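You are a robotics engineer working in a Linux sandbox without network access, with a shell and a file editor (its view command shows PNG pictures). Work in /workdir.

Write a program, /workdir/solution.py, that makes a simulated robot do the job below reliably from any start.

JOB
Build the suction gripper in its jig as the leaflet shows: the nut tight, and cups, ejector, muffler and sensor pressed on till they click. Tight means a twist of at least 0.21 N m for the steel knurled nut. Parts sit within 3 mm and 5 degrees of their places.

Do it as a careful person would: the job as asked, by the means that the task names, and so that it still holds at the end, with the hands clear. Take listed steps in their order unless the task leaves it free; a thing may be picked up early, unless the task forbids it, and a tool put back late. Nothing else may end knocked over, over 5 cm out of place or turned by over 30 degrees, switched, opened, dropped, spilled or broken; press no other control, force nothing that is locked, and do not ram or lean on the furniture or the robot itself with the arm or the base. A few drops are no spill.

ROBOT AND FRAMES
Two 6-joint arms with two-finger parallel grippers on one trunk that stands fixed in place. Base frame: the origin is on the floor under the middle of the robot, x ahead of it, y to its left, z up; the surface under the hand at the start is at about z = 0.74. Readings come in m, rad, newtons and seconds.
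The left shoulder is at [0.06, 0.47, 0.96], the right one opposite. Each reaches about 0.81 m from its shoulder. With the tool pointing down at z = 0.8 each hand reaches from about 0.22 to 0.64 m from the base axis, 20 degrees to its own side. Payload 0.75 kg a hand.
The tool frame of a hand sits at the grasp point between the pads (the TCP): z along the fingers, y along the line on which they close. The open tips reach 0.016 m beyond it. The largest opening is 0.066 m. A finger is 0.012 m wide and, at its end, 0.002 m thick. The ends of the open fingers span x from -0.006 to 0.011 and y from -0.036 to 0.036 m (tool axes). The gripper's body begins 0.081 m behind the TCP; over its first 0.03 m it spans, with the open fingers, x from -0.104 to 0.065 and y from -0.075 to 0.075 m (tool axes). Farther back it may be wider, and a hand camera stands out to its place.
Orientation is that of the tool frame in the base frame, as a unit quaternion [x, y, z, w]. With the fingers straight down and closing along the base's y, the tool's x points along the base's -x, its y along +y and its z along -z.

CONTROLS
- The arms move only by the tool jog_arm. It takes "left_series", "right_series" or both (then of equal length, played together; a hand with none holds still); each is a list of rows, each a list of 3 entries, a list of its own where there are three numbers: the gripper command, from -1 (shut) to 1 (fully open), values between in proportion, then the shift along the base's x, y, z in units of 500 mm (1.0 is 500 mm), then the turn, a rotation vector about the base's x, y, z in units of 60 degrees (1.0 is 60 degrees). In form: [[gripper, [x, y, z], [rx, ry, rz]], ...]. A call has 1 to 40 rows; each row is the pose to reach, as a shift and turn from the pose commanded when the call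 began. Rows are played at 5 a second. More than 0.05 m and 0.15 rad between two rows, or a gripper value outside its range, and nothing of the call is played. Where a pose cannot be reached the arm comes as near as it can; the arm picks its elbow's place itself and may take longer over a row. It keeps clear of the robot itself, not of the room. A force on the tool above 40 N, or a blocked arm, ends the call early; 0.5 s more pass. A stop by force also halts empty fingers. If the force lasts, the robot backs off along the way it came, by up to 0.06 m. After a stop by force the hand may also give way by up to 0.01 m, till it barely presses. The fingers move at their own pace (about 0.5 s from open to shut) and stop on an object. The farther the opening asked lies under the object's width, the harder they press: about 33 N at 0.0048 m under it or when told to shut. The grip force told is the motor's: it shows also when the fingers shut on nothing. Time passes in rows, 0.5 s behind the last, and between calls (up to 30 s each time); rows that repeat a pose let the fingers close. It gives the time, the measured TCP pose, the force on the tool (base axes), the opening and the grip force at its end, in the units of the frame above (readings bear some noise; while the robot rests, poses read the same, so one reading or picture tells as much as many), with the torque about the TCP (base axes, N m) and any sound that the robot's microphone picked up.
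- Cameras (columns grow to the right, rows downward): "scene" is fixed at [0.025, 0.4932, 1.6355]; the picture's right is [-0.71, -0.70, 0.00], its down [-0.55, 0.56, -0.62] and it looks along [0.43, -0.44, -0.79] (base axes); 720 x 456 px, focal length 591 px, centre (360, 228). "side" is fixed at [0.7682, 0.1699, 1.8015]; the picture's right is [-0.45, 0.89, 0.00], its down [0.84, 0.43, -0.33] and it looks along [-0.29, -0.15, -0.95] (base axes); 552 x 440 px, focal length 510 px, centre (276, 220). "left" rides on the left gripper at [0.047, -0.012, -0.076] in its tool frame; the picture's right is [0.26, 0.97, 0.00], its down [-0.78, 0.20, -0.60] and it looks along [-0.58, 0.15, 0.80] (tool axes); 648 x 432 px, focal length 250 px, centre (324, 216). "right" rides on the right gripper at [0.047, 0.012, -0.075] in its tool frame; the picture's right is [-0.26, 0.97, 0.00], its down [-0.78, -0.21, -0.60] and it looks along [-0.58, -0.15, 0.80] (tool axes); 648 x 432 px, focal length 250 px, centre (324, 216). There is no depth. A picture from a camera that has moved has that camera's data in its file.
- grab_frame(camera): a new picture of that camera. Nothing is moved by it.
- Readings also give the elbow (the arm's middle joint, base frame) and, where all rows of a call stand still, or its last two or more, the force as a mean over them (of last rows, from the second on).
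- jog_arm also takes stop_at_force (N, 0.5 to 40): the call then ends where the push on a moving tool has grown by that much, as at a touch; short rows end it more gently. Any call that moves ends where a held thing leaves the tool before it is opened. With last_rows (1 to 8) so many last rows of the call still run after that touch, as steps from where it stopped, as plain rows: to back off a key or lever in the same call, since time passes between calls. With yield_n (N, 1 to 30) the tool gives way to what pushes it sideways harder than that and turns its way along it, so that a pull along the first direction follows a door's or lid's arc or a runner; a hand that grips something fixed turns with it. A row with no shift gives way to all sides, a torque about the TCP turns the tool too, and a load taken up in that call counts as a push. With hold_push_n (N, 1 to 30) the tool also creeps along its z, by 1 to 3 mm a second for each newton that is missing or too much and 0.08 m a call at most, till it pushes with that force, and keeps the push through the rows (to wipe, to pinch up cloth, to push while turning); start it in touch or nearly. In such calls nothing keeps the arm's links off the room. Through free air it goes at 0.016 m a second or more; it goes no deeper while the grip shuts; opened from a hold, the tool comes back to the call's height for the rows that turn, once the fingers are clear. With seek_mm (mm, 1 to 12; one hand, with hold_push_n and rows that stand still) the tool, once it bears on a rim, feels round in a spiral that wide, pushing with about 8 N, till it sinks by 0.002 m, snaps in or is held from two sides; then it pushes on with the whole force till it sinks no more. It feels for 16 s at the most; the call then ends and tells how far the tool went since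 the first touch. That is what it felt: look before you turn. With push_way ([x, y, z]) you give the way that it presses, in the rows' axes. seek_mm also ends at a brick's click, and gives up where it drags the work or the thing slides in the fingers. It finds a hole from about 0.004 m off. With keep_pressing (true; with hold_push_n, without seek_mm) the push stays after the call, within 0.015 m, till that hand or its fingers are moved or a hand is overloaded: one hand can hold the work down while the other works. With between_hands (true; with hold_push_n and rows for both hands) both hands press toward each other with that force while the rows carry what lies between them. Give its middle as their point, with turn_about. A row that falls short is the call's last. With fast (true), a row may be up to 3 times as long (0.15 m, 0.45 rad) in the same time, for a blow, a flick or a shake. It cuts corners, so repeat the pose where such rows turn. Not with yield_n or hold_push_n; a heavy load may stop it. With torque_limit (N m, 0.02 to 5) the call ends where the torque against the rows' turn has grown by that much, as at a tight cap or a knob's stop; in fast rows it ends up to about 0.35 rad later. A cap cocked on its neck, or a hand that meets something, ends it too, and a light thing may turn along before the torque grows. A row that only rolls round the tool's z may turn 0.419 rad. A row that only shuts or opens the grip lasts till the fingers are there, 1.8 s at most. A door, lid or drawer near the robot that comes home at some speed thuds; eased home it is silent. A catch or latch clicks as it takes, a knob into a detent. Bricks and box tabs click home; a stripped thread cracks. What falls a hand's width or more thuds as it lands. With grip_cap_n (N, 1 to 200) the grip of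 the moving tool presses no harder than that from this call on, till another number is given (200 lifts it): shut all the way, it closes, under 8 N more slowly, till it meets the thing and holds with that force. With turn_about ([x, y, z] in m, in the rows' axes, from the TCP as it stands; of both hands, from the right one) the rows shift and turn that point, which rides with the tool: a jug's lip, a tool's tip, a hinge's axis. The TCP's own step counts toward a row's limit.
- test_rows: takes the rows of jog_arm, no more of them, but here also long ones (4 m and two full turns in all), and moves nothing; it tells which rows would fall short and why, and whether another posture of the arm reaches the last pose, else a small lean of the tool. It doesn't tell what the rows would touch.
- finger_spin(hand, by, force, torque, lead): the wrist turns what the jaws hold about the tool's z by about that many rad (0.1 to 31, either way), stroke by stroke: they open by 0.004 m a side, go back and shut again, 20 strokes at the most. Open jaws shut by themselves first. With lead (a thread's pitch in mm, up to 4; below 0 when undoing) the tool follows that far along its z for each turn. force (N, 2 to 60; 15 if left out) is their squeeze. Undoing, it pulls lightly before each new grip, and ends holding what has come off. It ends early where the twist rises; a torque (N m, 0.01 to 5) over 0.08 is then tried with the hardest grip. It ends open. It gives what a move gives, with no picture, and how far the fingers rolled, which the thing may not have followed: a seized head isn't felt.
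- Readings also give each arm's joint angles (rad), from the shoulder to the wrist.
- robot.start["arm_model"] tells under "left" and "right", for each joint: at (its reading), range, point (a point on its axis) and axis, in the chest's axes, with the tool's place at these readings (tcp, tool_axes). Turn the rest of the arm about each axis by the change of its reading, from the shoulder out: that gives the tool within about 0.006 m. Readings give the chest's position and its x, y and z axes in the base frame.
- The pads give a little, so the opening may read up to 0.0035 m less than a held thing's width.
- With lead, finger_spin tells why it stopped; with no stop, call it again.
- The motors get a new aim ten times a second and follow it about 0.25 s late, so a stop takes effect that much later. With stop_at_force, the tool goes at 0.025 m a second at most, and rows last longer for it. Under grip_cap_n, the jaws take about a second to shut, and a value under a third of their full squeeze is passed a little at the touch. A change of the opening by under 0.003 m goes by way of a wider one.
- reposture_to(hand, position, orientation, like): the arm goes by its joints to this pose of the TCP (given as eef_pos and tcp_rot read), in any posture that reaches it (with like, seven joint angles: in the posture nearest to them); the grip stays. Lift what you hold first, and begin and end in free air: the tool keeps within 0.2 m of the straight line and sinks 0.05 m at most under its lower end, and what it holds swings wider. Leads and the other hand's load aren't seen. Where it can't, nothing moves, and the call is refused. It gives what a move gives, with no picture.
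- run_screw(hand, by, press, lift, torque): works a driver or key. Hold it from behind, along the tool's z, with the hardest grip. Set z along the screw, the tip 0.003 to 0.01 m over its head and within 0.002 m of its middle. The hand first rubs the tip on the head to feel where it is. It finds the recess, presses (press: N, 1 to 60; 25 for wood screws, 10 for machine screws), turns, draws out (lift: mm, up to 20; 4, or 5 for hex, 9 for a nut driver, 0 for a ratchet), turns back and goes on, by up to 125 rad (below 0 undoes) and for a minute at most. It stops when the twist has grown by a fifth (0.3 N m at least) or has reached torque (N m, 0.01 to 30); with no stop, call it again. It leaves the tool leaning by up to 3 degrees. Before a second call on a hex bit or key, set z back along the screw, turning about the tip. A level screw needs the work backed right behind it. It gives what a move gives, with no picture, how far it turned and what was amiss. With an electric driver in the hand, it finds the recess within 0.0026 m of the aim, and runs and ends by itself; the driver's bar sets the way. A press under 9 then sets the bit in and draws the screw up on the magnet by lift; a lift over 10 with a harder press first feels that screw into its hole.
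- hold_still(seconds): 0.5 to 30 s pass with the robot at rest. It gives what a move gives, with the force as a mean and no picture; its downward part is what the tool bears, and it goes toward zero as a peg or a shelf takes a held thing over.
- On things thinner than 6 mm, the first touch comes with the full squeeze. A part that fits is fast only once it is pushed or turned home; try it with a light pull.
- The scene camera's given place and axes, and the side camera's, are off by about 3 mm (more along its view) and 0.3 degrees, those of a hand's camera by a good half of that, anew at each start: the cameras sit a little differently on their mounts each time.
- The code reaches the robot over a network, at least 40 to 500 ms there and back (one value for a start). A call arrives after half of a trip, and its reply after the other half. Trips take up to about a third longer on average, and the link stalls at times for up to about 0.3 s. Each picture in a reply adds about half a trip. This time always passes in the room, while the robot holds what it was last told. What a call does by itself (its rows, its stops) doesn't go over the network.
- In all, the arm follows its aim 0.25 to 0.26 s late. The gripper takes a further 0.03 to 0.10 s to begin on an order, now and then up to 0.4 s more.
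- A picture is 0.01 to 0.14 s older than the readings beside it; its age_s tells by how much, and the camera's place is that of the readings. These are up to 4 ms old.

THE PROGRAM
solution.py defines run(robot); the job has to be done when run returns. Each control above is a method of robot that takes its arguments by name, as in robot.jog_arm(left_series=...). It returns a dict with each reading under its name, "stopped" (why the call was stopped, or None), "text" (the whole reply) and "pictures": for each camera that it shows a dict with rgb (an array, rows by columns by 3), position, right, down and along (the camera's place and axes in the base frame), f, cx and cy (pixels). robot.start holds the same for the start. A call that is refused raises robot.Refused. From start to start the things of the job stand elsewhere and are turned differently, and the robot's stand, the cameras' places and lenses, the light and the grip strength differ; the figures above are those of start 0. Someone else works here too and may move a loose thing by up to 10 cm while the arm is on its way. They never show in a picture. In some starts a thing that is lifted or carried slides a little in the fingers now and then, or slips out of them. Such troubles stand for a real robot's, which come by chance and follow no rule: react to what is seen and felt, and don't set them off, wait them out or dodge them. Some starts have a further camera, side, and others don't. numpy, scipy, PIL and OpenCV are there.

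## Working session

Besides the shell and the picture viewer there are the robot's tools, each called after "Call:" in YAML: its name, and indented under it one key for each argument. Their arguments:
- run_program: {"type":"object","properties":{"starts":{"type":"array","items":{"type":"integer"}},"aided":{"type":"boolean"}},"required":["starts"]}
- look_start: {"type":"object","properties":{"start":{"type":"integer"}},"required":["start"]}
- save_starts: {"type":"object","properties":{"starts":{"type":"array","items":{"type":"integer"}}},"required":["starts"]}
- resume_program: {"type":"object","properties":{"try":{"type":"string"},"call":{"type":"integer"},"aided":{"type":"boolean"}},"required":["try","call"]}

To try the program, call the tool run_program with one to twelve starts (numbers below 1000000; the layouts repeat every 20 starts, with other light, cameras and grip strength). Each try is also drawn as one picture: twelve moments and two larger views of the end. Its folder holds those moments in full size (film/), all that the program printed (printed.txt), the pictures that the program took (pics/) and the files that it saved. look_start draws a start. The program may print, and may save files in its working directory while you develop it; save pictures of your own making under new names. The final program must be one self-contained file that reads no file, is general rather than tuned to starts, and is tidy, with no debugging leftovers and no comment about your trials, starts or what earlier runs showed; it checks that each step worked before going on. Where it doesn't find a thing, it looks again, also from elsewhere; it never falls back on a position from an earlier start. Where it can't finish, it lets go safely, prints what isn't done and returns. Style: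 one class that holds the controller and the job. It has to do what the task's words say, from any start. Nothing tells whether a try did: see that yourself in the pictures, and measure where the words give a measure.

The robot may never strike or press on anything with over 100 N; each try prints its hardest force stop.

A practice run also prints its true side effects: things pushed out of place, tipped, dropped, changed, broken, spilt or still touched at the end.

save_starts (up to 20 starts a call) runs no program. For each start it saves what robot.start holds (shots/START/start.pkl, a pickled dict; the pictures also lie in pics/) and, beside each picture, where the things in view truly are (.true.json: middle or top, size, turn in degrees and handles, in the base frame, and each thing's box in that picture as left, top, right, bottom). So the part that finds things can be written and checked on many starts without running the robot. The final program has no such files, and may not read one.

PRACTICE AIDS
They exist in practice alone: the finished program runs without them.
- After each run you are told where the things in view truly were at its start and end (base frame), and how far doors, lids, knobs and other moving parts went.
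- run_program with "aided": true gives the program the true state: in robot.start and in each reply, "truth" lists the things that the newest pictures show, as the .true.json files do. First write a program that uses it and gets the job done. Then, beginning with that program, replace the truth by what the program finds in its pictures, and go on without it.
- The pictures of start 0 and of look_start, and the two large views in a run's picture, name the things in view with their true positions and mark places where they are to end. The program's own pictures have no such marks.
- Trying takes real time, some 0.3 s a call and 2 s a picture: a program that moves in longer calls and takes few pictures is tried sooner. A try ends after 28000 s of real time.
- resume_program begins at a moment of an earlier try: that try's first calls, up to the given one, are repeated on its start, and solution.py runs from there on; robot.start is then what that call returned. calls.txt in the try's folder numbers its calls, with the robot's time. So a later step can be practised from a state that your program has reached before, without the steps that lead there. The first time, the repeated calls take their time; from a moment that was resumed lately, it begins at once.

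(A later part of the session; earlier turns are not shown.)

```bash
cd /workdir && sed -n 1,480p src/f_builder.py
```

```text
# ---------------------------------------------------------------- the job

def handling(width, grip, entries, force=4.0, weight=0.0, holes=((0, 0),)):
    """Where a part is held and how wide it is there, the heights above its seat at which it meets a guide (mm), its
    weight where that counts (N), and the places that have to find their guides."""
    return SimpleNamespace(width=width * MM, grip=np.array(grip) * MM, entries=np.array(entries) * MM, force=force,
                           weight=weight, holes=np.array([(x, y, 0) for x, y in holes]) * MM,
                           slack=min(3, entries[-1] / 2) * MM)


def twins(T, period, step=15 * DEG):
    """The poses that are as good as this one for a part that looks alike each period of a turn (0: at any turn)."""
    return [T @ upright((0, 0, 0), yaw) for yaw in np.arange(0, FULL_TURN - 0.01, period or step)]


def grasps_of(part):
    """Poses of the hand in a part's axes."""
    how = HANDLING[part.name]
    jaws = fingers(how.width + 0.014)
    headings = {0: [0], FULL_TURN: [0, np.pi]}.get(part.period, np.arange(0, 360, 15) * DEG)
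    return [SimpleNamespace(hand=hand_pose(how.grip, heading, tilt), width=how.width, jaws=jaws)
            for tilt in np.arange(10, 51, 4) * DEG for heading in headings]


FULL_TURN = 2 * np.pi
HANDLING = {
    "flange": handling(40, (0, 0, 27), [8], weight=1.3),
    "stem": handling(16, (0, 0, 17), [10]),
    "frame": handling(28, (-35, -90, 6), [40, 20], 2.0, 2.7, STEM_PLACES),
    "nut": handling(31.6, (0, 0, 10), [3.5], weight=0.8),
    "ejector": handling(24, (0, 0, 16), [7]),
    "sensor": handling(26, (0, 0, 15), [7]),
    "muffler": handling(15, (0, 0, 30), [12]),
    "sleeve": handling(17.8, (0, 0, 13), [32]),
    "cup": handling(30, (0, 0, 23), [12]),
}
# The leaflet's steps: a part, what it sits on, and where in that thing's axes (mm). The nut is set on its thread.
LEAFLET = ([("flange", "jig", (0, 0, 10))] + [("stem", "jig", (*at, 22)) for at in STEM_PLACES]
           + [("frame", "jig", (0, 0, 44)), ("nut", "jig", (0, 0, 60.5)), ("ejector", "frame", (0, 52, 8)),
              ("sensor", "frame", (0, -52, 8)), ("muffler", "ejector", (6, 0, 13))]
           + [(name, "jig", (*at, z)) for name, z in (("sleeve", 52), ("cup", 72)) for at in STEM_PLACES])
NUT_HOME, NUT_TILT, STROKE, TIGHT = 52 * MM, 32 * DEG, 45 * DEG, 0.21
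HANDOVER_COST = 4
CLICKING = ("ejector", "sensor", "muffler", "cup")
LOOKS_ALIKE = {"flange": 0, "nut": 0, "stem": 0, "sleeve": 0, "cup": 0, "muffler": 0, "holder": np.pi / 2}
SKINS = {name: skin(shape) for name, shape in SHAPES.items()}
BENCH = ((0.27, 0.76), (-0.56, 0.58))
LOOKOUTS = [(0.53, 0.02), (0.55, 0.33), (0.43, -0.2), (0.61, -0.22), (0.53, -0.38), (0.42, 0.2), (0.64, 0.2),
            (0.42, 0.45), (0.65, 0.45), (0.4, -0.4), (0.66, -0.42), (0.38, 0.0)]
FULL_OPENING = 0.066
SCATTER = np.array([0.5, 1.2, 1.8, 1.5, 1.3, 2]) * 1e-3


class GripperBuilder:
    """Steers the two arms by their cameras and builds the gripper."""

    def __init__(self, robot):
        self.robot = robot
        self.things = []
        self.views = {}
        self.jig = None
        self.clicked = False
        self.left, self.right = self.arms = [self.new_arm(side) for side in ("left", "right")]
        self.take_readings(robot.start)
        for arm in self.arms:
            arm.aim = self.aim_for(arm, arm.q)

    def new_arm(self, side):
        hand, start = body([], np.eye(4), name="hand"), self.robot.start
        return SimpleNamespace(side=side, shoulder=SHOULDERS[side] + start["chest position"], hand=hand,
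                               told_mount=inverse(read_pose(start, side)) @ told_pose(start["pictures"][side]),
                               camera=body([], camera_mount(side), parent=hand), bulk=hand_body(side), load=None,
                               errors=np.zeros(len(ERROR_SPREAD)), doubt=np.diag(ERROR_SPREAD ** 2), q=None, aim=None,
                               bias=np.zeros(6), last_look=None, opening=None, jaws=FULL_OPENING, parked=False, sure=False)

    def other(self, arm):
        return self.right if arm is self.left else self.left

    # ------------------------------------------------------------ moving

    def take_readings(self, reply):
        self.reply = reply
        self.clicked |= any(sound in reply["text"] for sound in ("snap", "click", "heard: pop"))
        for arm in self.arms:
            joints = np.delete(reply[f"{arm.side}_joint angles"], 2) * JOINT_SIGNS[arm.side]
            self.note_pose(arm, read_pose(reply, arm.side), joints)
            opening = reply[f"{arm.side}_opening"]
            if arm.opening is None or abs(opening - arm.opening) > 0.25 * MM:
                arm.opening, arm.hand.shape = opening, fingers(opening)

    def note_pose(self, arm, T, joints):
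        """Merges a reading of the tool's pose with one of the joints: each is rounded, in its own way."""
        weights = np.repeat([8, 0.85], 3)
        J = slopes_of(arm_pose, joints) * weights[:, None]
        miss = twist_between(arm_pose(joints), shifted(T, -arm.shoulder)) * weights
        arm.q = joints + np.linalg.solve(J.T @ J + np.eye(6), J.T @ miss)
        arm.hand.T = true_pose(arm, arm.q)

    def jog(self, arm, aims, **limits):
        """Plays joint aims as rows. Tells whether all of them were played."""
        arm.parked = False
        steps = [arm.aim]
        for aim in aims:
            step = twist_between(arm_pose(steps[-1]), arm_pose(aim))
            count = int(max(np.linalg.norm(step[:3]) / 0.04, np.linalg.norm(step[3:]) / 0.12)) + 1
            steps += list(np.linspace(steps[-1], aim, count + 1)[1:])
        for first in range(1, len(steps), 40):
            start, rows = arm_pose(arm.aim), []
            for T in map(arm_pose, steps[first:first + 40]):
                rows.append([float(2 * arm.jaws / FULL_OPENING - 1), ((T[:3, 3] - start[:3, 3]) / 0.5).tolist(),
                             (rotation_vector(T[:3, :3] @ start[:3, :3].T) / (60 * DEG)).tolist()])
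            self.take_readings(self.robot.jog_arm(**{f"{arm.side}_series": rows}, **limits))
            arm.aim = steps[first:first + 40][-1]
            whole = not (self.reply["stopped"] or "out of reach" in self.reply["text"] or "short by" in self.reply["text"])
            if not whole:
                arm.aim, arm.sure = self.aim_for(arm, arm.q), False
                break
        if arm.load and (arm.opening < 0.3 * arm.grasp.width or "left the tool" in self.reply["text"]):
            part, arm.load = arm.load, None
            self.leave(part, placed(part), 5)
            raise RuntimeError(f"the {part.name} slipped out of the fingers")
        return whole

    def set_jaws(self, arm, opening):
        arm.jaws = float(np.clip(opening, 0, FULL_OPENING))
        self.jog(arm, [arm.aim] * 3)

    def give(self, arm, q):
        """How far the joints yield to each newton that acts on the load along x, y and z."""
        return arm_pose(q)[:3, :3] @ slopes_of(lambda q: arm_pose(q) @ pose(arm.load.T[:3, 3]), q)[:3] / STIFFNESS

    def aim_for(self, arm, q, way=0.0):
        """The aim under which the joints rest at q, or come to it while they move one way or the other."""
        sag = sag_of(q)
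        if arm.load and HANDLING[arm.load.name].weight:
            sag = sag - HANDLING[arm.load.name].weight * self.give(arm, q)[2]
        return q - sag - arm.bias + way * drag_of(sag)

    def relax(self, arm):
        """Takes the strain off the joints, so that they stay where they are."""
        self.jog(arm, np.linspace(arm.aim, self.aim_for(arm, arm.q), 3)[1:])

    def glide(self, arm, goal, pitch=0.02, relax=True):
        """Goes straight to a pose."""
        start, path = arm.hand.T, [arm.q]
        turn = rotation_vector(start[:3, :3].T @ goal[:3, :3])
        count = int(max(np.linalg.norm(goal[:3, 3] - start[:3, 3]) / pitch, np.linalg.norm(turn) / 0.1)) + 1
        for share in np.arange(1, count + 1) / count:
            T = shifted(start @ twist_pose(np.r_[0, 0, 0, share * turn]), share * (goal[:3, 3] - start[:3, 3]))
            path.append(joints_for(arm, T, path[-1][3]))
        return self.follow(arm, path, relax)

    def aims_along(self, arm, path):
        """The aims for a path of joint angles, each joint's leading it by its friction."""
        aims, way, turned_at = [], np.zeros(6), path[0]
        for q, ahead in zip(path, path[1:] + path[-1:]):
            way = np.where(np.abs(ahead - turned_at) > 0.0005, np.sign(ahead - turned_at), way)
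            turned_at = np.where(way * (ahead - turned_at) > 0, ahead, turned_at)
            aims.append(self.aim_for(arm, q, way))
        return [(arm.aim + aims[0]) / 2, *aims]

    def follow(self, arm, path, relax=True):
        aims = self.aims_along(arm, path)
        whole = self.jog(arm, [*aims, *(np.linspace(aims[-1], self.aim_for(arm, path[-1]), 3) if relax else aims[-1:])])
        if whole and relax:
            arm.bias = np.clip(arm.bias + 0.35 * np.clip(arm.q - path[-1], -0.008, 0.008), -0.012, 0.012)
        return whole

    def short_step(self, arm, goal, points, upward=1.3 * MM):
        """The step of the joints that brings points of the hand to their places. Each joint that moves adds its own
        scatter, while friction holds the others still, so only those are moved that are worth it."""
        def error(q):
            T = true_pose(arm, q)
            shifts = (moved(T, points) - moved(goal, points)) / [0.5 * MM, 0.5 * MM, upward] / len(points) ** 0.5
            return np.r_[shifts.ravel(), twist_between(goal, T)[3:] / (0.9 * DEG)]

        miss = -error(arm.q)
        J = np.array([error(arm.q + 1e-5 * step) + miss for step in np.eye(6)]).T / 1e-5
        scatter = np.c_[np.diag(SCATTER), np.linalg.pinv(slopes_of(arm_pose, arm.q))[:, :3] * 0.4 * MM]
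        choices = []
        for code in range(1, 64):
            used = np.array([code >> k & 1 for k in range(6)], bool)
            step = np.zeros(6)
            step[used] = np.linalg.solve(J[:, used].T @ J[:, used] + np.eye(used.sum()) / 0.1 ** 2, J[:, used].T @ miss)
            choices.append((np.sum((miss - J @ step) ** 2) + np.sum((J[:, used] @ scatter[used]) ** 2), step))
        return min(choices, key=lambda choice: choice[0])[1]

    def nudge(self, arm, goal, points):
        return self.follow(arm, list(np.linspace(arm.q, arm.q + self.short_step(arm, goal, points), 3)))

    def reached(self, arm, goal, points, beside, above):
        offsets = moved(arm.hand.T, points) - moved(goal, points)
        return np.hypot(*offsets.T[:2]).max() < beside and np.abs(offsets[:, 2]).max() < above

    def settle(self, arm, goal, points, beside, above=1.5 * MM):
        for _ in range(4):
            if self.reached(arm, goal, points, beside, above):
                return
            self.nudge(arm, goal, points)

    def regain_aim(self, arm):
        """Orders the arm's pose outright, in free air: rows only count from an aim, and a stop changes that."""
        aim = self.aim_for(arm, arm.q)
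        T = shifted(arm_pose(aim), arm.shoulder)
        try:
            self.take_readings(self.robot.reposture_to(
                hand=arm.side, position=T[:3, 3].tolist(), like=np.insert(aim * JOINT_SIGNS[arm.side], 2, 0).tolist(),
                orientation=Rotation.from_matrix(T[:3, :3]).as_quat().tolist()))
        except self.robot.Refused:
            return
        arm.aim, arm.sure = aim, not self.reply["stopped"]

    def travel(self, arm, goal):
        """Goes to a pose, as high as it takes to pass over everything."""
        cloud = self.obstacles(arm.load)
        start = arm.hand.T
        for level in min(start[2, 3], goal[2, 3]) + np.arange(0, 0.25, 0.015):
            ends = [self.within_reach(arm, shifted(T, max(0, level - T[2, 3]) * UP)) for T in (start, goal)]
            path = np.linspace(joints_for(arm, ends[0], arm.q[3]), joints_for(arm, ends[1]), 14)
            if all(min(self.gaps(arm, true_pose(arm, q), cloud)) > 0.02 for q in path):
                break
        if level > start[2, 3] + 2 * MM:
            self.glide(arm, ends[0], relax=False)
        if not arm.sure:
            self.regain_aim(arm)
        count = int(max(np.abs(path[-1] - path[0]) / [0.05, 0.06, 0.08, 0.12, 0.12, 0.12])) + 2
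        self.follow(arm, list(np.linspace(arm.q, path[-1], count)))
        if level > goal[2, 3] + 2 * MM:
            self.glide(arm, goal)

    def within_reach(self, arm, T):
        wrist = wrist_place(from_shoulder(arm, T))
        excess = np.hypot(wrist[0], wrist[1]) - np.sqrt(0.594 ** 2 - wrist[2] ** 2)
        return shifted(T, -max(0, excess) * unit(wrist * [1, 1, 0]))

    def heading_to(self, arm, point):
        return np.arctan2(point[1] - arm.shoulder[1], point[0] - arm.shoulder[0])

    def park(self, arm):
        if not arm.parked:
            self.travel(arm, hand_pose(np.array([0.36, 0.92 * arm.shoulder[1], TABLE + 0.2]), 0, 0))
            arm.parked = True

    # ------------------------------------------------------------ planning

    def obstacles(self, *left_out):
        clouds = [moved(placed(b), SKINS[b.name]) for b in self.things if not any(rides_on(b, o) for o in left_out)]
        return np.vstack(clouds + [np.zeros((0, 3))])

    def gaps(self, arm, T, cloud, jaws=None):
        """The room round the fingers with their load, and round the rest of the hand."""
        cloud = cloud[np.sum((cloud - moved(T, [0, 0, -0.05])) ** 2, axis=1) < 0.26 ** 2]
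        tips = gap_to(jaws or arm.hand.shape, T, cloud)
        if arm.load and not jaws:
            tips = min(tips, gap_to(arm.load.shape, T @ arm.load.T, cloud))
        corners = moved(from_shoulder(arm, T), np.vstack([part.corners for part in arm.bulk]))
        platform = np.maximum(corners[:, 0] - 0.16, corners[:, 2] + 0.125).min()
        return tips, min(gap_to(arm.bulk, T, cloud), platform - 0.01)

    def strain(self, arm, T, cloud, jaws, limit=np.inf):
        """A cost of working at a pose and of coming up to it: tilt, tight reach, a straight wrist, little room."""
        poses = [backed_off(T, distance) for distance in (0, 0.02, 0.05)]
        reach = max(np.linalg.norm(wrist_place(from_shoulder(arm, there))) - 0.002 * k for k, there in enumerate(poses))
        cost = (max(0, reach - 0.5) / 0.045) ** 2 + (max(0, reach - 0.565) / 0.018) ** 2
        cost += (np.arccos(-T[2, 2]) / (40 * DEG)) ** 2
        if reach > 0.592 or cost > limit:
            return np.inf
        joints = np.array([joints_for(arm, there) for there in poses])
        cost += (max(0, 0.35 - joints[:, 4].min()) / 0.15) ** 2 + joints[0, 3] ** 2 + 0.5 * joints[0, 5] ** 2
        if np.any(joints < JOINT_RANGE[0]) or np.any(joints > JOINT_RANGE[1]) or joints[:, 4].min() < 0.1 or cost > limit:
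            return np.inf
        tips, bulk = np.min([self.gaps(arm, there, cloud, jaws) for there in poses], axis=0)
        if tips < 0.5 * MM or bulk < 2.5 * MM:
            return np.inf
        return cost + (max(0, 0.016 - bulk) / 0.005) ** 2 + (max(0, 0.004 - tips) / 0.002) ** 2

    def easiest(self, arm, poses, grasp, cloud, limit=np.inf):
        """Of some poses of a part, the one that suits a grasp best, and its cost."""
        best = (np.inf, None)
        for T in poses:
            cost = self.strain(arm, T @ grasp.hand, cloud, grasp.jaws, min(limit, best[0]))
            best = (cost, T) if cost < best[0] else best
        return best

    def plan(self, arm, part, start, goals):
        """The easiest way for an arm to take a part from a pose to one of some others."""
        cloud, best = self.obstacles(part), SimpleNamespace(cost=np.inf)
        for grasp in grasps_of(part):
            first, here = self.easiest(arm, twins(start, part.period) if part.period == 0 else [start], grasp, cloud,
                                       best.cost)
            if first < best.cost:
                second, there = self.easiest(arm, goals, grasp, cloud, best.cost - first)
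                if first + second < best.cost:
                    best = SimpleNamespace(cost=first + second, arm=arm, grasp=grasp, start=here, goal=there)
        return best

    def route(self, part, seats):
        """The first move on the easiest way to a seat: straight there, or to where the other hand can take over."""
        start = placed(part)
        best = min((self.plan(arm, part, start, seats) for arm in self.arms), key=lambda plan: plan.cost)
        best.final = True
        if best.cost > HANDOVER_COST + 2:
            spot = self.free_spot(part)
            for rest in [spot] if part.period == 0 else twins(spot, 0, 30 * DEG):
                rests = twins(rest, 0) if part.period == 0 else [rest]
                first = min((self.plan(arm, part, start, rests) for arm in self.arms), key=lambda plan: plan.cost)
                if first.cost + HANDOVER_COST < best.cost:
                    first.cost += HANDOVER_COST + min(self.plan(arm, part, rest, seats).cost for arm in self.arms)
                    first.final = False
                    best = min(best, first, key=lambda plan: plan.cost)
        if not np.isfinite(best.cost):
            raise RuntimeError(f"no hand can bring the {part.name} to its place")
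        return best

    def free_spot(self, part):
        """A place on the table that both hands reach, with room round it."""
        cloud = self.obstacles(part)
        spots = np.array([(x, y, TABLE) for x in np.arange(0.33, 0.44, 0.01) for y in np.arange(-0.1, 0.11, 0.01)])
        room = np.array([np.hypot(*(cloud - spot).T[:2]).min() for spot in spots])
        return pose(spots[np.argmax(np.minimum(room, 0.075) - 0.3 * np.hypot(spots[:, 0] - 0.38, spots[:, 1]))])

    # ------------------------------------------------------------ seeing

    def picture(self, arm):
        picture = self.robot.grab_frame(camera=arm.side)["pictures"][arm.side]
        self.note_pose(arm, told_pose(picture) @ inverse(arm.told_mount), arm.q)
        return make_view(picture, arm.camera)

    def family(self, thing):
        return [thing] + [b for b in self.things if b is not thing and rides_on(b, thing)]

    def calibrate_camera(self, arm):
        """Finds how the camera sits on the hand from where it sees the fingertips."""
        sightings = []
        for opening in (0.036, FULL_OPENING):
            self.set_jaws(arm, opening)
            view = self.picture(arm)
            sightings.append((view, finger_edges(view, arm.hand, arm.opening)))
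        arm.camera.cov = spread(2, 0.17)
        refine(sightings, [arm.camera], [arm.camera.T], (5, 5, 4, 3, 2, 1.5, 1, 0.8, 0.7, 0.7))

    def look(self, arm, *things, view=None):
        """Corrects the poses of the hand and of these things by a picture. Tells whether it shows all of them."""
        view, hand = view or self.picture(arm), arm.hand
        J = self.doubt_hand(arm)
        expected, scene = hand.T, self.things + [hand]
        for thing in things:
            thing.T = thing.prior
        anchors = [b for b in self.things if rides_on(b, self.jig) and not any(rides_on(b, t) for t in things)]
        anchored = bool(anchors) and visible_edges(view, anchors, scene).weight.sum() > 25
        if anchored and align(view, anchors, [hand], scene) < 0.35:
            hand.T, anchored = expected, False
        steady = anchored
        for thing in things:
            loose = not steady and not rides_on(thing, hand)
            before = hand.T
            if thing.parent is hand:
                self.track(view, thing, scene)
            else:
                align(view, self.family(thing), [thing] + [hand] * loose, scene)
            thing.seen = self.evidence(view, thing, scene) > 0.33
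            steady |= loose and thing.seen
            if not thing.seen:
                thing.T, hand.T = thing.prior, before
        seen = [thing for thing in things if thing.seen]
        shown = (anchors if anchored else []) + [b for b in self.things if any(rides_on(b, thing) for thing in seen)]
        if shown:
            for _ in range(2):
                view.edges = visible_edges(view, shown, scene)
                cov = refine([(view, view.edges)], [hand] + seen, [expected] + [b.prior for b in seen], (1, 0.7, 0.7))
            gain = arm.doubt @ J.T @ np.linalg.inv(hand.cov)
            arm.errors = arm.errors + gain @ twist_between(expected, hand.T)
            arm.doubt = arm.doubt - gain @ (hand.cov - cov[:6, :6]) @ gain.T
            hand.T = true_pose(arm, arm.q)
        for thing in seen:
            if thing.parent is None or thing.parent is hand:
                thing.prior = thing.T
        return len(seen) == len(things)

    def track(self, view, part, scene):
        """Finds the load in the fingers: where it was, unless the picture speaks plainly for a slide."""
        fits = []
        for shift_mm, turn_deg, slide_mm, count in ((0.6, 1.2, 0, 2), (0.8, 6, 4, 8)):
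            part.T, part.cov = part.prior, held_spread(part.prior, shift_mm, turn_deg)
            part.cov[:3, :3] += np.outer(placed(part)[2, :3], placed(part)[2, :3]) * (slide_mm * MM) ** 2
            align(view, [part], [part], scene, count)
            refine([(view, visible_edges(view, [part], scene))], [part], [part.prior], (1, 0.7, 0.7))
            fits.append((self.evidence(view, part, scene), part.T))
        (stayed, part.T), (slid, T) = fits
        if slid > max(stayed + 0.04, 0.33):
            part.T = part.prior = T
        part.cov = held_spread(part.prior, 0.6, 1.2)

    def doubt_hand(self, arm):
        """Lets what was learned at the last look fade with the way gone since, and gives the hand its covariance."""
        fade = np.ones(len(ERROR_SPREAD))
        if arm.last_look is not None:
            fade[PASSING] = np.exp(-np.linalg.norm(arm.q - arm.last_look) - 0.02)
        arm.errors, arm.last_look = arm.errors * fade, arm.q
        arm.doubt = arm.doubt * np.outer(fade, fade) + np.diag(ERROR_SPREAD ** 2 * (1 - fade ** 2))
        J = slopes_of(lambda errors: true_pose(arm, arm.q, errors), arm.errors)
        arm.hand.T, arm.hand.cov = true_pose(arm, arm.q), J @ arm.doubt @ J.T
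        return J

    def evidence(self, view, thing, scene):
        """From 0 to 1, how well a picture bears out the edges and the colours of a thing where it is thought to be."""
        bodies = self.family(thing)
        edges = visible_edges(view, bodies, scene)
        if edges.weight.sum() < 3:
            return 0.0
        _, pixels, normals, _ = edge_pixels(view, edges)
        offset, strength = nearest_edges(view, edges, pixels, normals, np.full(len(pixels), 1.3))
        edges.match = strength ** 2 / (strength ** 2 + 0.035 ** 2) * np.exp(-0.5 * (offset / 0.9) ** 2)
        colours, thing.shown = resemblance(view, bodies, scene)
        return support(edges)[0] * colours ** 0.5

    def overlook(self, arm, spot, turn=0.0, tilt=12 * DEG, distance=0.31):
        """Goes to where the camera has a spot of the table in plain view."""
        self.park(self.other(arm))
        spot = np.array([spot[0], spot[1], TABLE])
        axes = hand_pose(spot, self.heading_to(arm, spot) + turn, tilt)[:3, :3]
        eye = spot - distance * axes @ np.array([-0.29, 0, 0.957])
        arm.jaws = FULL_OPENING
        self.travel(arm, self.within_reach(arm, pose(eye - axes @ arm.camera.T[:3, 3], axes)))

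    def view_of(self, spot):
        """A picture of a spot of the table; it is taken once and then kept."""
        if spot not in self.views:
            arm = self.left if spot[1] > -0.02 else self.right
            self.overlook(arm, spot)
            view = self.picture(arm)
            self.look(arm, view=view)
            view.hand = body(arm.hand.shape, arm.hand.T, arm.hand.cov)
            view.camera = body([], arm.camera.T, parent=view.hand)
            self.views[spot] = view
        return self.views[spot]

    def match(self, view, thing, levels, area):
        """The best pose for a thing in a picture, and its merit."""
        bodies, period = self.family(thing), LOOKS_ALIKE.get(thing.name, FULL_TURN)
        known = [b for b in self.things if not rides_on(b, thing)] + [view.hand]
        rests, hand_pose_before = [pose(level * UP) for level in levels], view.hand.T
        free = [thing] + [view.hand] * (self.jig is None)
        results = [(0.0, thing.T)]
        for T in likely_poses(view, bodies, rests, period, area, covered(view, known)):
            thing.T, thing.cov = T, resting_spread(T, 5, 5 if period else 0.1)
            align(view, bodies, free, known)
            results.append((self.evidence(view, thing, known) * min(1, thing.shown + 0.3), thing.T))
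            view.hand.T = hand_pose_before
        return max(results, key=lambda result: result[0])

    def find(self, thing, near, levels=(TABLE,)):
        """Searches the bench for a thing, from a point outward, till it is plainly seen."""
        best = (0.0, None)
        for spot in sorted({near, *LOOKOUTS}, key=lambda spot: np.hypot(spot[0] - near[0], spot[1] - near[1])):
            best = max(best, self.match(self.view_of(spot), thing, levels, BENCH), key=lambda result: result[0])
            if best[0] > 0.55:
                break
        if best[0] < 0.4:
            raise RuntimeError(f"the {thing.name} was not found")
        self.leave(thing, best[1], 5)

    def find_again(self, part):
        """Searches for a part that is not where it was: first for what it stood in, then for the part itself."""
        self.views, stand = {}, part.parent
        if stand is not None and not rides_on(stand, self.jig):
            self.find(stand, tuple(placed(stand)[:2, 3]))
            if self.shows(self.view_of(tuple(placed(part)[:2, 3])), part):
                return
        self.leave(part, placed(part), 5)
        self.find(part, tuple(part.T[:2, 3]), (TABLE, TABLE + (0.014 if part.name == "frame" else 0.008)))

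    def shows(self, view, part):
        """Whether a picture shows a part where it should be."""
        known = [b for b in self.things if b is not part] + [view.hand]
        copy = body(part.shape, placed(part), resting_spread(placed(part), 4, 0.1))
        align(view, [copy], [copy], known)
        return self.evidence(view, copy, known) > 0.4
```

```bash
cd /workdir && sed -n 480,848p src/f_builder.py
```

```text
        return self.evidence(view, copy, known) > 0.4

    def leave(self, thing, T, doubt_mm):
        """Notes that a thing rests loose at a pose."""
        thing.parent, thing.T, thing.prior = None, T, T
        thing.cov = resting_spread(T, doubt_mm, doubt_mm if LOOKS_ALIKE.get(thing.name, 1) else 0.1)

    def attach(self, thing, parent, T, cov):
        thing.parent, thing.T, thing.prior, thing.cov = parent, T, T, cov

    def add(self, name, parent=None, at=(0, 0, 0)):
        thing = body(SHAPES[name], np.eye(4), name=name)
        thing.period = LOOKS_ALIKE.get(name, FULL_TURN)
        self.attach(thing, parent, pose(np.array(at) * MM), spread([0.6, 0.6, 0.15], 0.2))
        self.things.append(thing)
        return thing

    def survey(self):
        for arm in self.arms:
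            self.park(arm)
            self.calibrate_camera(arm)
        self.view_of(LOOKOUTS[0])
        jig = self.add("jig")
        self.find(jig, LOOKOUTS[0])
        self.jig, self.views = jig, {}
        jig.T = upright(np.r_[jig.T[:2, 3], TABLE], yaw_of(jig.T))
        for arm in self.arms:
            for turn, tilt, distance in ((0, 12, 0.3), (-35, 25, 0.22), (35, 25, 0.22)):
                self.overlook(arm, jig.T[:3, 3], turn * DEG, tilt * DEG, distance)
                self.look(arm)
        for name, near, level in (("frame", 3, 0.014), ("flange", 2, 0), ("holder", 4, 0), ("ejector", 2, 0),
                                  ("sensor", 4, 0), ("nut", 2, 0), ("tray", 1, 0)):
            self.view_of(LOOKOUTS[near])
            thing = self.add(name)
            if name == "holder":
                self.add("muffler", thing, (0, 0, 2))
            if name == "tray":
                for kind, x in (("stem", 60), ("sleeve", 0), ("cup", -60)):
                    for y in TRAY_COLUMNS:
                        self.add(kind, thing, (x, y, 8))
            self.find(thing, LOOKOUTS[near], (TABLE + level,))
        self.views = {}

    def named(self, name):
        return [thing for thing in self.things if thing.name == name]

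    # ------------------------------------------------------------ handling

    def look_at(self, arm, part):
        """Looks at a resting part, together with what it stands in."""
        chain = [part.parent, part] if part.parent not in (None, self.jig) else [part]
        return self.look(arm, *chain)

    def pick(self, part, plan):
        """Takes a part up. Tells whether the hand has it."""
        arm, grasp = plan.arm, plan.grasp
        self.park(self.other(arm))
        self.turn_over(part, inverse(placed(part)) @ plan.start)

        def hand():
            return placed(part) @ grasp.hand

        arm.jaws = FULL_OPENING
        self.travel(arm, backed_off(hand(), 0.075))
        if not self.look_at(arm, part):
            return False
        arm.jaws = min(FULL_OPENING, grasp.width + 0.014)
        self.glide(arm, backed_off(hand(), 0.022))
        if not self.look_at(arm, part):
            return False
        self.settle(arm, backed_off(hand(), 0.022), [GRIP_POINT], 2 * MM, 3 * MM)
        self.glide(arm, shifted(hand(), 0.5 * MM * UP), 0.005)
        self.look_at(arm, part)
        self.settle(arm, hand(), [GRIP_POINT], 1.2 * MM, 1.2 * MM)
        self.set_jaws(arm, 0)
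        if abs(arm.opening - grasp.width + 0.001) > 0.004:
            self.set_jaws(arm, grasp.width + 0.014)
            self.glide(arm, backed_off(arm.hand.T, 0.05))
            return False
        part.cov = resting_spread(placed(part), 1.2, 3 if part.period == FULL_TURN else 0.1)
        self.look_at(arm, part)
        held = inverse(arm.hand.T) @ placed(part)
        self.attach(part, arm.hand, held, held_spread(held, 0.6, 1.2))
        arm.load, arm.grasp = part, grasp
        self.glide(arm, shifted(arm.hand.T, 0.025 * UP), 0.008)
        return True

    def let_go(self, arm, parent, T, cov):
        part, arm.load = arm.load, None
        self.relax(arm)
        self.set_jaws(arm, arm.grasp.width + 0.012)
        self.attach(part, parent, T, cov)
        self.glide(arm, backed_off(arm.hand.T, 0.05), 0.012)

    def set_down(self, arm, goal):
        """Stands the load on the table."""
        part = arm.load
        self.travel(arm, backed_off(goal @ inverse(part.T), 0.03))
        self.look(arm, part)
        self.glide(arm, shifted(goal, 5 * MM * UP) @ inverse(part.T), 0.01)
        self.bear(arm, self.sinking(arm, self.height_of(part, goal) + 1.5 * MM), 0)
        T = upright(np.r_[placed(part)[:2, 3], goal[2, 3]], yaw_of(placed(part)))
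        self.let_go(arm, None, T, resting_spread(T, 2, 2 if part.period == FULL_TURN else 0.1))
        self.look(arm, part)
        self.leave(part, part.T, 4)

    def sinking(self, arm, drop):
        """The step of the joints that takes the hand straight down."""
        return joints_for(arm, shifted(arm.hand.T, -drop * UP), arm.q[3]) - arm.q

    def bear(self, arm, step, force, sway=False):
        """Takes a step of the joints and then bears straight down with the load. A mere order to go deeper would
        push it outward. A swaying force helps it down a chamfer on which friction holds it."""
        count = int(np.linalg.norm(twist_between(arm_pose(arm.q), arm_pose(arm.q + step))[:3]) / (2.5 * MM)) + 2
        aims = self.aims_along(arm, list(np.linspace(arm.q, arm.q + step, count)))
        pushes = [-force * share * UP for share in (0, 0.5, 1, 1)]
        if sway:
            axes = rot_z(self.heading_to(arm, arm.hand.T[:3, 3]))
            pushes += [axes @ [0.3 * np.cos(a) - 0.25, 0.15 * np.sin(a), -1] * force for a in np.arange(4, 15) * np.pi / 4]
            pushes += [-force * UP] * 2
        return self.jog(arm, [*aims, *(aims[-1] + np.array(pushes) @ self.give(arm, arm.q + step))])

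    def height_of(self, part, seat):
        """How far the highest of a part's holes still is above its seat."""
        holes = HANDLING[part.name].holes
        return (moved(placed(part), holes) - moved(seat, holes))[:, 2].max()

    def work_down(self, arm, seat, stalls):
        """Works the load down its guides till it is home or stuck."""
        part = arm.load
        how = HANDLING[part.name]
        while stalls < 3 and not self.clicked:
            left = self.height_of(part, seat)
            if left < (how.slack if stalls else 1.5 * MM):
                return
            drop = 1 * MM if stalls else min(left, 12 * MM)
            self.bear(arm, self.sinking(arm, drop), how.force * (1 + 0.25 * stalls), sway=stalls > 0)
            stalls = stalls + 1 if self.height_of(part, seat) > left - 1.5 * MM else 0

    def land(self, arm, guides, seat, entry, attempt):
        """Sets the load on a rim at some height above seat(). A touch swings the leaning hand outward, and friction
        locks it against going back, so it lands a little short; each further attempt lands a little elsewhere."""
        part = arm.load
        how = HANDLING[part.name]
        outward = unit(arm.hand.T[:3, 2] * [1, 1, 0])
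        spiral = 0.6 * attempt ** 0.5 * np.array([1.3 * np.cos(2.4 * attempt), 0.8 * np.sin(2.4 * attempt)])
        aside = ((spiral[0] - 1.2) * outward + spiral[1] * np.cross(UP, outward)) * MM

        def over(height):
            return shifted(seat(), (entry + height) * UP + aside) @ inverse(part.T)

        self.glide(arm, over(5 * MM), 0.005)
        self.look(arm, *guides, part)
        holes = moved(part.T, how.holes)
        self.settle(arm, over(5 * MM), holes, 1.3 * MM, 3.5 * MM)
        self.bear(arm, self.short_step(arm, over(-3 * MM), holes, 2 * MM), 0.6 * how.force)
        short = (seat()[:3, 3] - placed(part)[:3, 3]) @ outward
        if self.height_of(part, seat()) > entry - 1 * MM and short > 0.5 * MM:
            self.bear(arm, self.sinking(arm, 5 * MM), 0.3 * how.force)

    def insert(self, arm, base, place):
        """Threads the load into its guides and brings it home at a place on a base. Tells whether it got there."""
        part, guides = arm.load, [] if base is self.jig else [base]
        how = HANDLING[part.name]

        def seat():
            return placed(base) @ place

        entry = how.entries[0]
        self.travel(arm, backed_off(shifted(seat(), entry * UP) @ inverse(part.T), 0.04))
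        self.look(arm, *guides, part)
        self.clicked = False
        for attempt in range(12):
            self.land(arm, guides, seat, entry, attempt)
            self.work_down(arm, seat(), int(self.height_of(part, seat()) > entry - 2.5 * MM))
            self.look(arm, *guides, part)
            height = self.height_of(part, seat())
            if part.name not in CLICKING:
                if height < how.slack:
                    return True
            elif self.clicked or (height < entry - 3 * MM and self.press(arm)):
                return True
            entry = how.entries[how.entries > height - 4 * MM].min(initial=how.entries[0])
        self.glide(arm, shifted(arm.hand.T, (how.entries[0] + 0.01 - height) * UP), 0.005)
        return False

    def press(self, arm):
        """Pushes the load straight down, harder and harder. Tells whether it clicked."""
        for force in range(5, 21, 3):
            if self.clicked or not self.bear(arm, self.sinking(arm, 1 * MM), force):
                break
        return self.clicked

    def read_boss(self, arm):
        """Holds the flange up to the other hand's camera to see how its boss, hidden from above, is turned."""
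        flange, viewer = arm.load, self.other(arm)
        spot = np.array([0.47, 0.08 * arm.shoulder[1], TABLE + 0.16])
        heading = self.heading_to(viewer, spot)
        axes = hand_pose(spot, heading, 34 * DEG)[:3, :3]
        eye = spot - 0.2 * np.array([np.cos(heading), np.sin(heading), 0.12])
        yaws, merits = np.arange(0, 90, 2) * DEG, 0
        for turn in np.array([0, 20, 40]) * DEG * -np.sign(arm.shoulder[1]):
            self.travel(arm, upright(spot, self.heading_to(arm, spot) + turn) @ inverse(flange.T))
            if turn == 0:
                self.travel(viewer, pose(eye - axes @ viewer.camera.T[:3, 3], axes))
            merits += boss_merits(self.picture(viewer), flange, [arm.hand, viewer.hand], yaws)
        self.park(viewer)
        merits = merits + 0.6 * (np.roll(merits, 1) + np.roll(merits, -1))
        self.turn_over(flange, upright((0, 0, 0), yaws[merits.argmax()]))
        flange.period = np.pi / 2

    def turn_over(self, part, twin):
        """Gives a part other axes of its own, without changing where it is."""
        turn = np.kron(np.eye(2), twin[:3, :3])
        part.T, part.prior, part.cov = part.T @ twin, part.prior @ twin, turn.T @ part.cov @ turn

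    def best_seat(self, arm, seats):
        """The seat that the hand can best bring its load to as it holds it now."""
        grasp = SimpleNamespace(hand=inverse(arm.load.T), jaws=arm.grasp.jaws)
        return self.easiest(arm, seats, grasp, self.obstacles(arm.load))

    def put_aside(self, arm):
        """Stands the load on a free spot of the table."""
        goal = self.best_seat(arm, twins(self.free_spot(arm.load), 0))[1]
        if goal is None:
            raise RuntimeError(f"the {arm.load.name} cannot be put down")
        self.set_down(arm, goal)

    def fetch(self, part, seat):
        """Gets a part into a hand that can bring it to its seat. Gives that hand, and the seat turned to suit it."""
        for _ in range(8):
            plan = self.route(part, twins(seat, part.period))
            arm = plan.arm
            if not self.pick(part, plan):
                self.find_again(part)
                continue
            if part.name == "flange" and part.period == 0:
                self.read_boss(arm)
            cost, turned_seat = self.best_seat(arm, twins(seat, part.period))
            if cost < (HANDOVER_COST + 6 if part.name == "flange" or not plan.final else np.inf):
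                return arm, turned_seat
            if plan.final or part.name == "flange":
                self.put_aside(arm)
            else:
                self.set_down(arm, plan.goal)
        raise RuntimeError(f"the {part.name} could not be taken up")

    def release(self, arm, base, place):
        """Lets go of the load on its seat. Tells whether it is home: it has clicked, or a picture shows it there."""
        part = arm.load
        self.let_go(arm, base, place, spread([1, 1, 3], [2.5, 2.5, 2 if part.period else 0.1]))
        for turn in (0, 30, -30):
            if turn:
                self.overlook(arm, placed(part)[:3, 3], turn * DEG, 25 * DEG, 0.22)
            seen = self.look(arm, part)
            off = twist_between(place, part.T)
            if part.name in CLICKING or (seen and np.linalg.norm(off[:3]) < 3 * MM and lean_of(part.T) < 5 * DEG):
                off = off * [0.5, 0.5, 0, 0, 0, 0.5] * (part.name == "frame")
                self.attach(part, base, place @ twist_pose(off), spread([0.5, 0.5, 0.1], [0.1, 0.1, 0.4]))
                return True
        return False

    def fit(self, part, base, at):
        """Puts a part on its seat, which lies at a place in the axes of another thing."""
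        for _ in range(5):
            try:
                arm, seat = self.fetch(part, placed(base) @ pose(np.array(at) * MM))
                place = inverse(placed(base)) @ seat
                if not self.insert(arm, base, place):
                    self.put_aside(arm)
                elif self.release(arm, base, place):
                    return
            except RuntimeError:
                if any(arm.load for arm in self.arms):
                    raise
                self.find_again(part)
        raise RuntimeError(f"the {part.name} would not go on")

    # ------------------------------------------------------------ the nut

    def on_nut(self, arm, nut, turn):
        """The hand's pose on the nut, at a turn from the middle of its stroke."""
        point = moved(self.jig.T, [0, 0, nut.T[2, 3] + 10.5 * MM])
        return hand_pose(point, self.heading_to(arm, point) + turn, NUT_TILT)

    def swing(self, arm, nut, start, end, stepwise=False):
        """Swings the leaning hand round the nut's axis. Step by step, it gives the twists that it reads on the way."""
        path = [arm.q]
        for turn in np.linspace(start, end, int(abs(end - start) / (3 * DEG if stepwise else 0.11)) + 2)[1:]:
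            path.append(joints_for(arm, self.on_nut(arm, nut, turn), path[-1][3]))
        aims = self.aims_along(arm, path)
        calls, twists = [[aim] for aim in aims[2:]] if stepwise else [aims + aims[-1:]], []
        for rows in calls:
            twists.append(self.reply[f"{arm.side}_moment"][2] if arm.sure and self.jog(arm, rows) else np.nan)
        return np.array(twists)

    def turn_nut(self, arm, nut, reach, stepwise=False):
        """One stroke on the nut, from a turn to its opposite, with the hardest grip."""
        width = HANDLING["nut"].width
        nut.prior = pose(nut.T[2, 3] * UP)
        self.look(arm, nut)
        self.settle(arm, self.on_nut(arm, nut, reach), [GRIP_POINT], 2 * MM, 2 * MM)
        self.set_jaws(arm, 0)
        held = abs(arm.opening - width) < 4 * MM
        twists = self.swing(arm, nut, reach, -reach, stepwise) if held else None
        self.set_jaws(arm, width + 0.012)
        if not held:
            raise RuntimeError("the nut is not on its stud")
        return twists

    def nut_twist(self, arm, nut):
        """The twist that the nut withstands: what the arm reads on it beyond what it reads swinging free."""
        reach = 18 * DEG
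        self.swing(arm, nut, -STROKE, reach)
        free = self.swing(arm, nut, reach, -reach, stepwise=True)
        self.swing(arm, nut, -reach, reach)
        twists = self.turn_nut(arm, nut, reach, stepwise=True) - free
        return twists[np.isfinite(twists)].max(initial=0)

    def tighten(self, nut):
        """Runs the nut down onto the frame and tightens it. No hand reaches it upright, so it leans and swings."""
        arm, rest = self.left, nut.cov
        self.park(self.right)
        nut.cov, arm.jaws = spread([0.4, 0.4, 2], [1, 1, 0.1]), HANDLING["nut"].width + 0.012
        for stroke in range(45):
            if stroke == 0 or not arm.sure:
                self.travel(arm, backed_off(self.on_nut(arm, nut, STROKE), 0.04))
                self.look(arm, nut)
                self.glide(arm, self.on_nut(arm, nut, STROKE), 0.006)
            self.turn_nut(arm, nut, STROKE)
            if nut.T[2, 3] - NUT_HOME > (0.5 * MM if stroke < 25 else 2 * MM):
                self.swing(arm, nut, -STROKE, STROKE)
            elif self.nut_twist(arm, nut) < 1.35 * TIGHT:
                self.swing(arm, nut, -18 * DEG, STROKE)
            else:
                self.glide(arm, backed_off(arm.hand.T, 0.05), 0.012)
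                return self.attach(nut, self.jig, pose(NUT_HOME * UP), rest)
        self.glide(arm, backed_off(arm.hand.T, 0.05), 0.012)
        raise RuntimeError("the nut did not come tight")

    # ------------------------------------------------------------ the whole job

    def do_step(self, name, base, at):
        part = next(part for part in self.named(name) if not rides_on(part, self.jig))
        self.fit(part, self.named(base)[0], at)
        if name == "nut":
            self.tighten(part)

    def stand_back(self):
        """Puts down whatever is held and takes both hands out of the way."""
        for arm in sorted(self.arms, key=lambda arm: arm.parked):
            if arm.load:
                self.put_aside(arm)
            self.park(arm)

    def build(self):
        steps = list(LEAFLET)
        try:
            self.survey()
            while steps:
                self.do_step(*steps[0])
                steps.pop(0)
        except (RuntimeError, self.robot.Refused) as trouble:
            print(f"Stopped: {trouble}. Not done: {', '.join(step[0] for step in steps)}.")
        self.stand_back()


def run(robot):
    GripperBuilder(robot).build()
```

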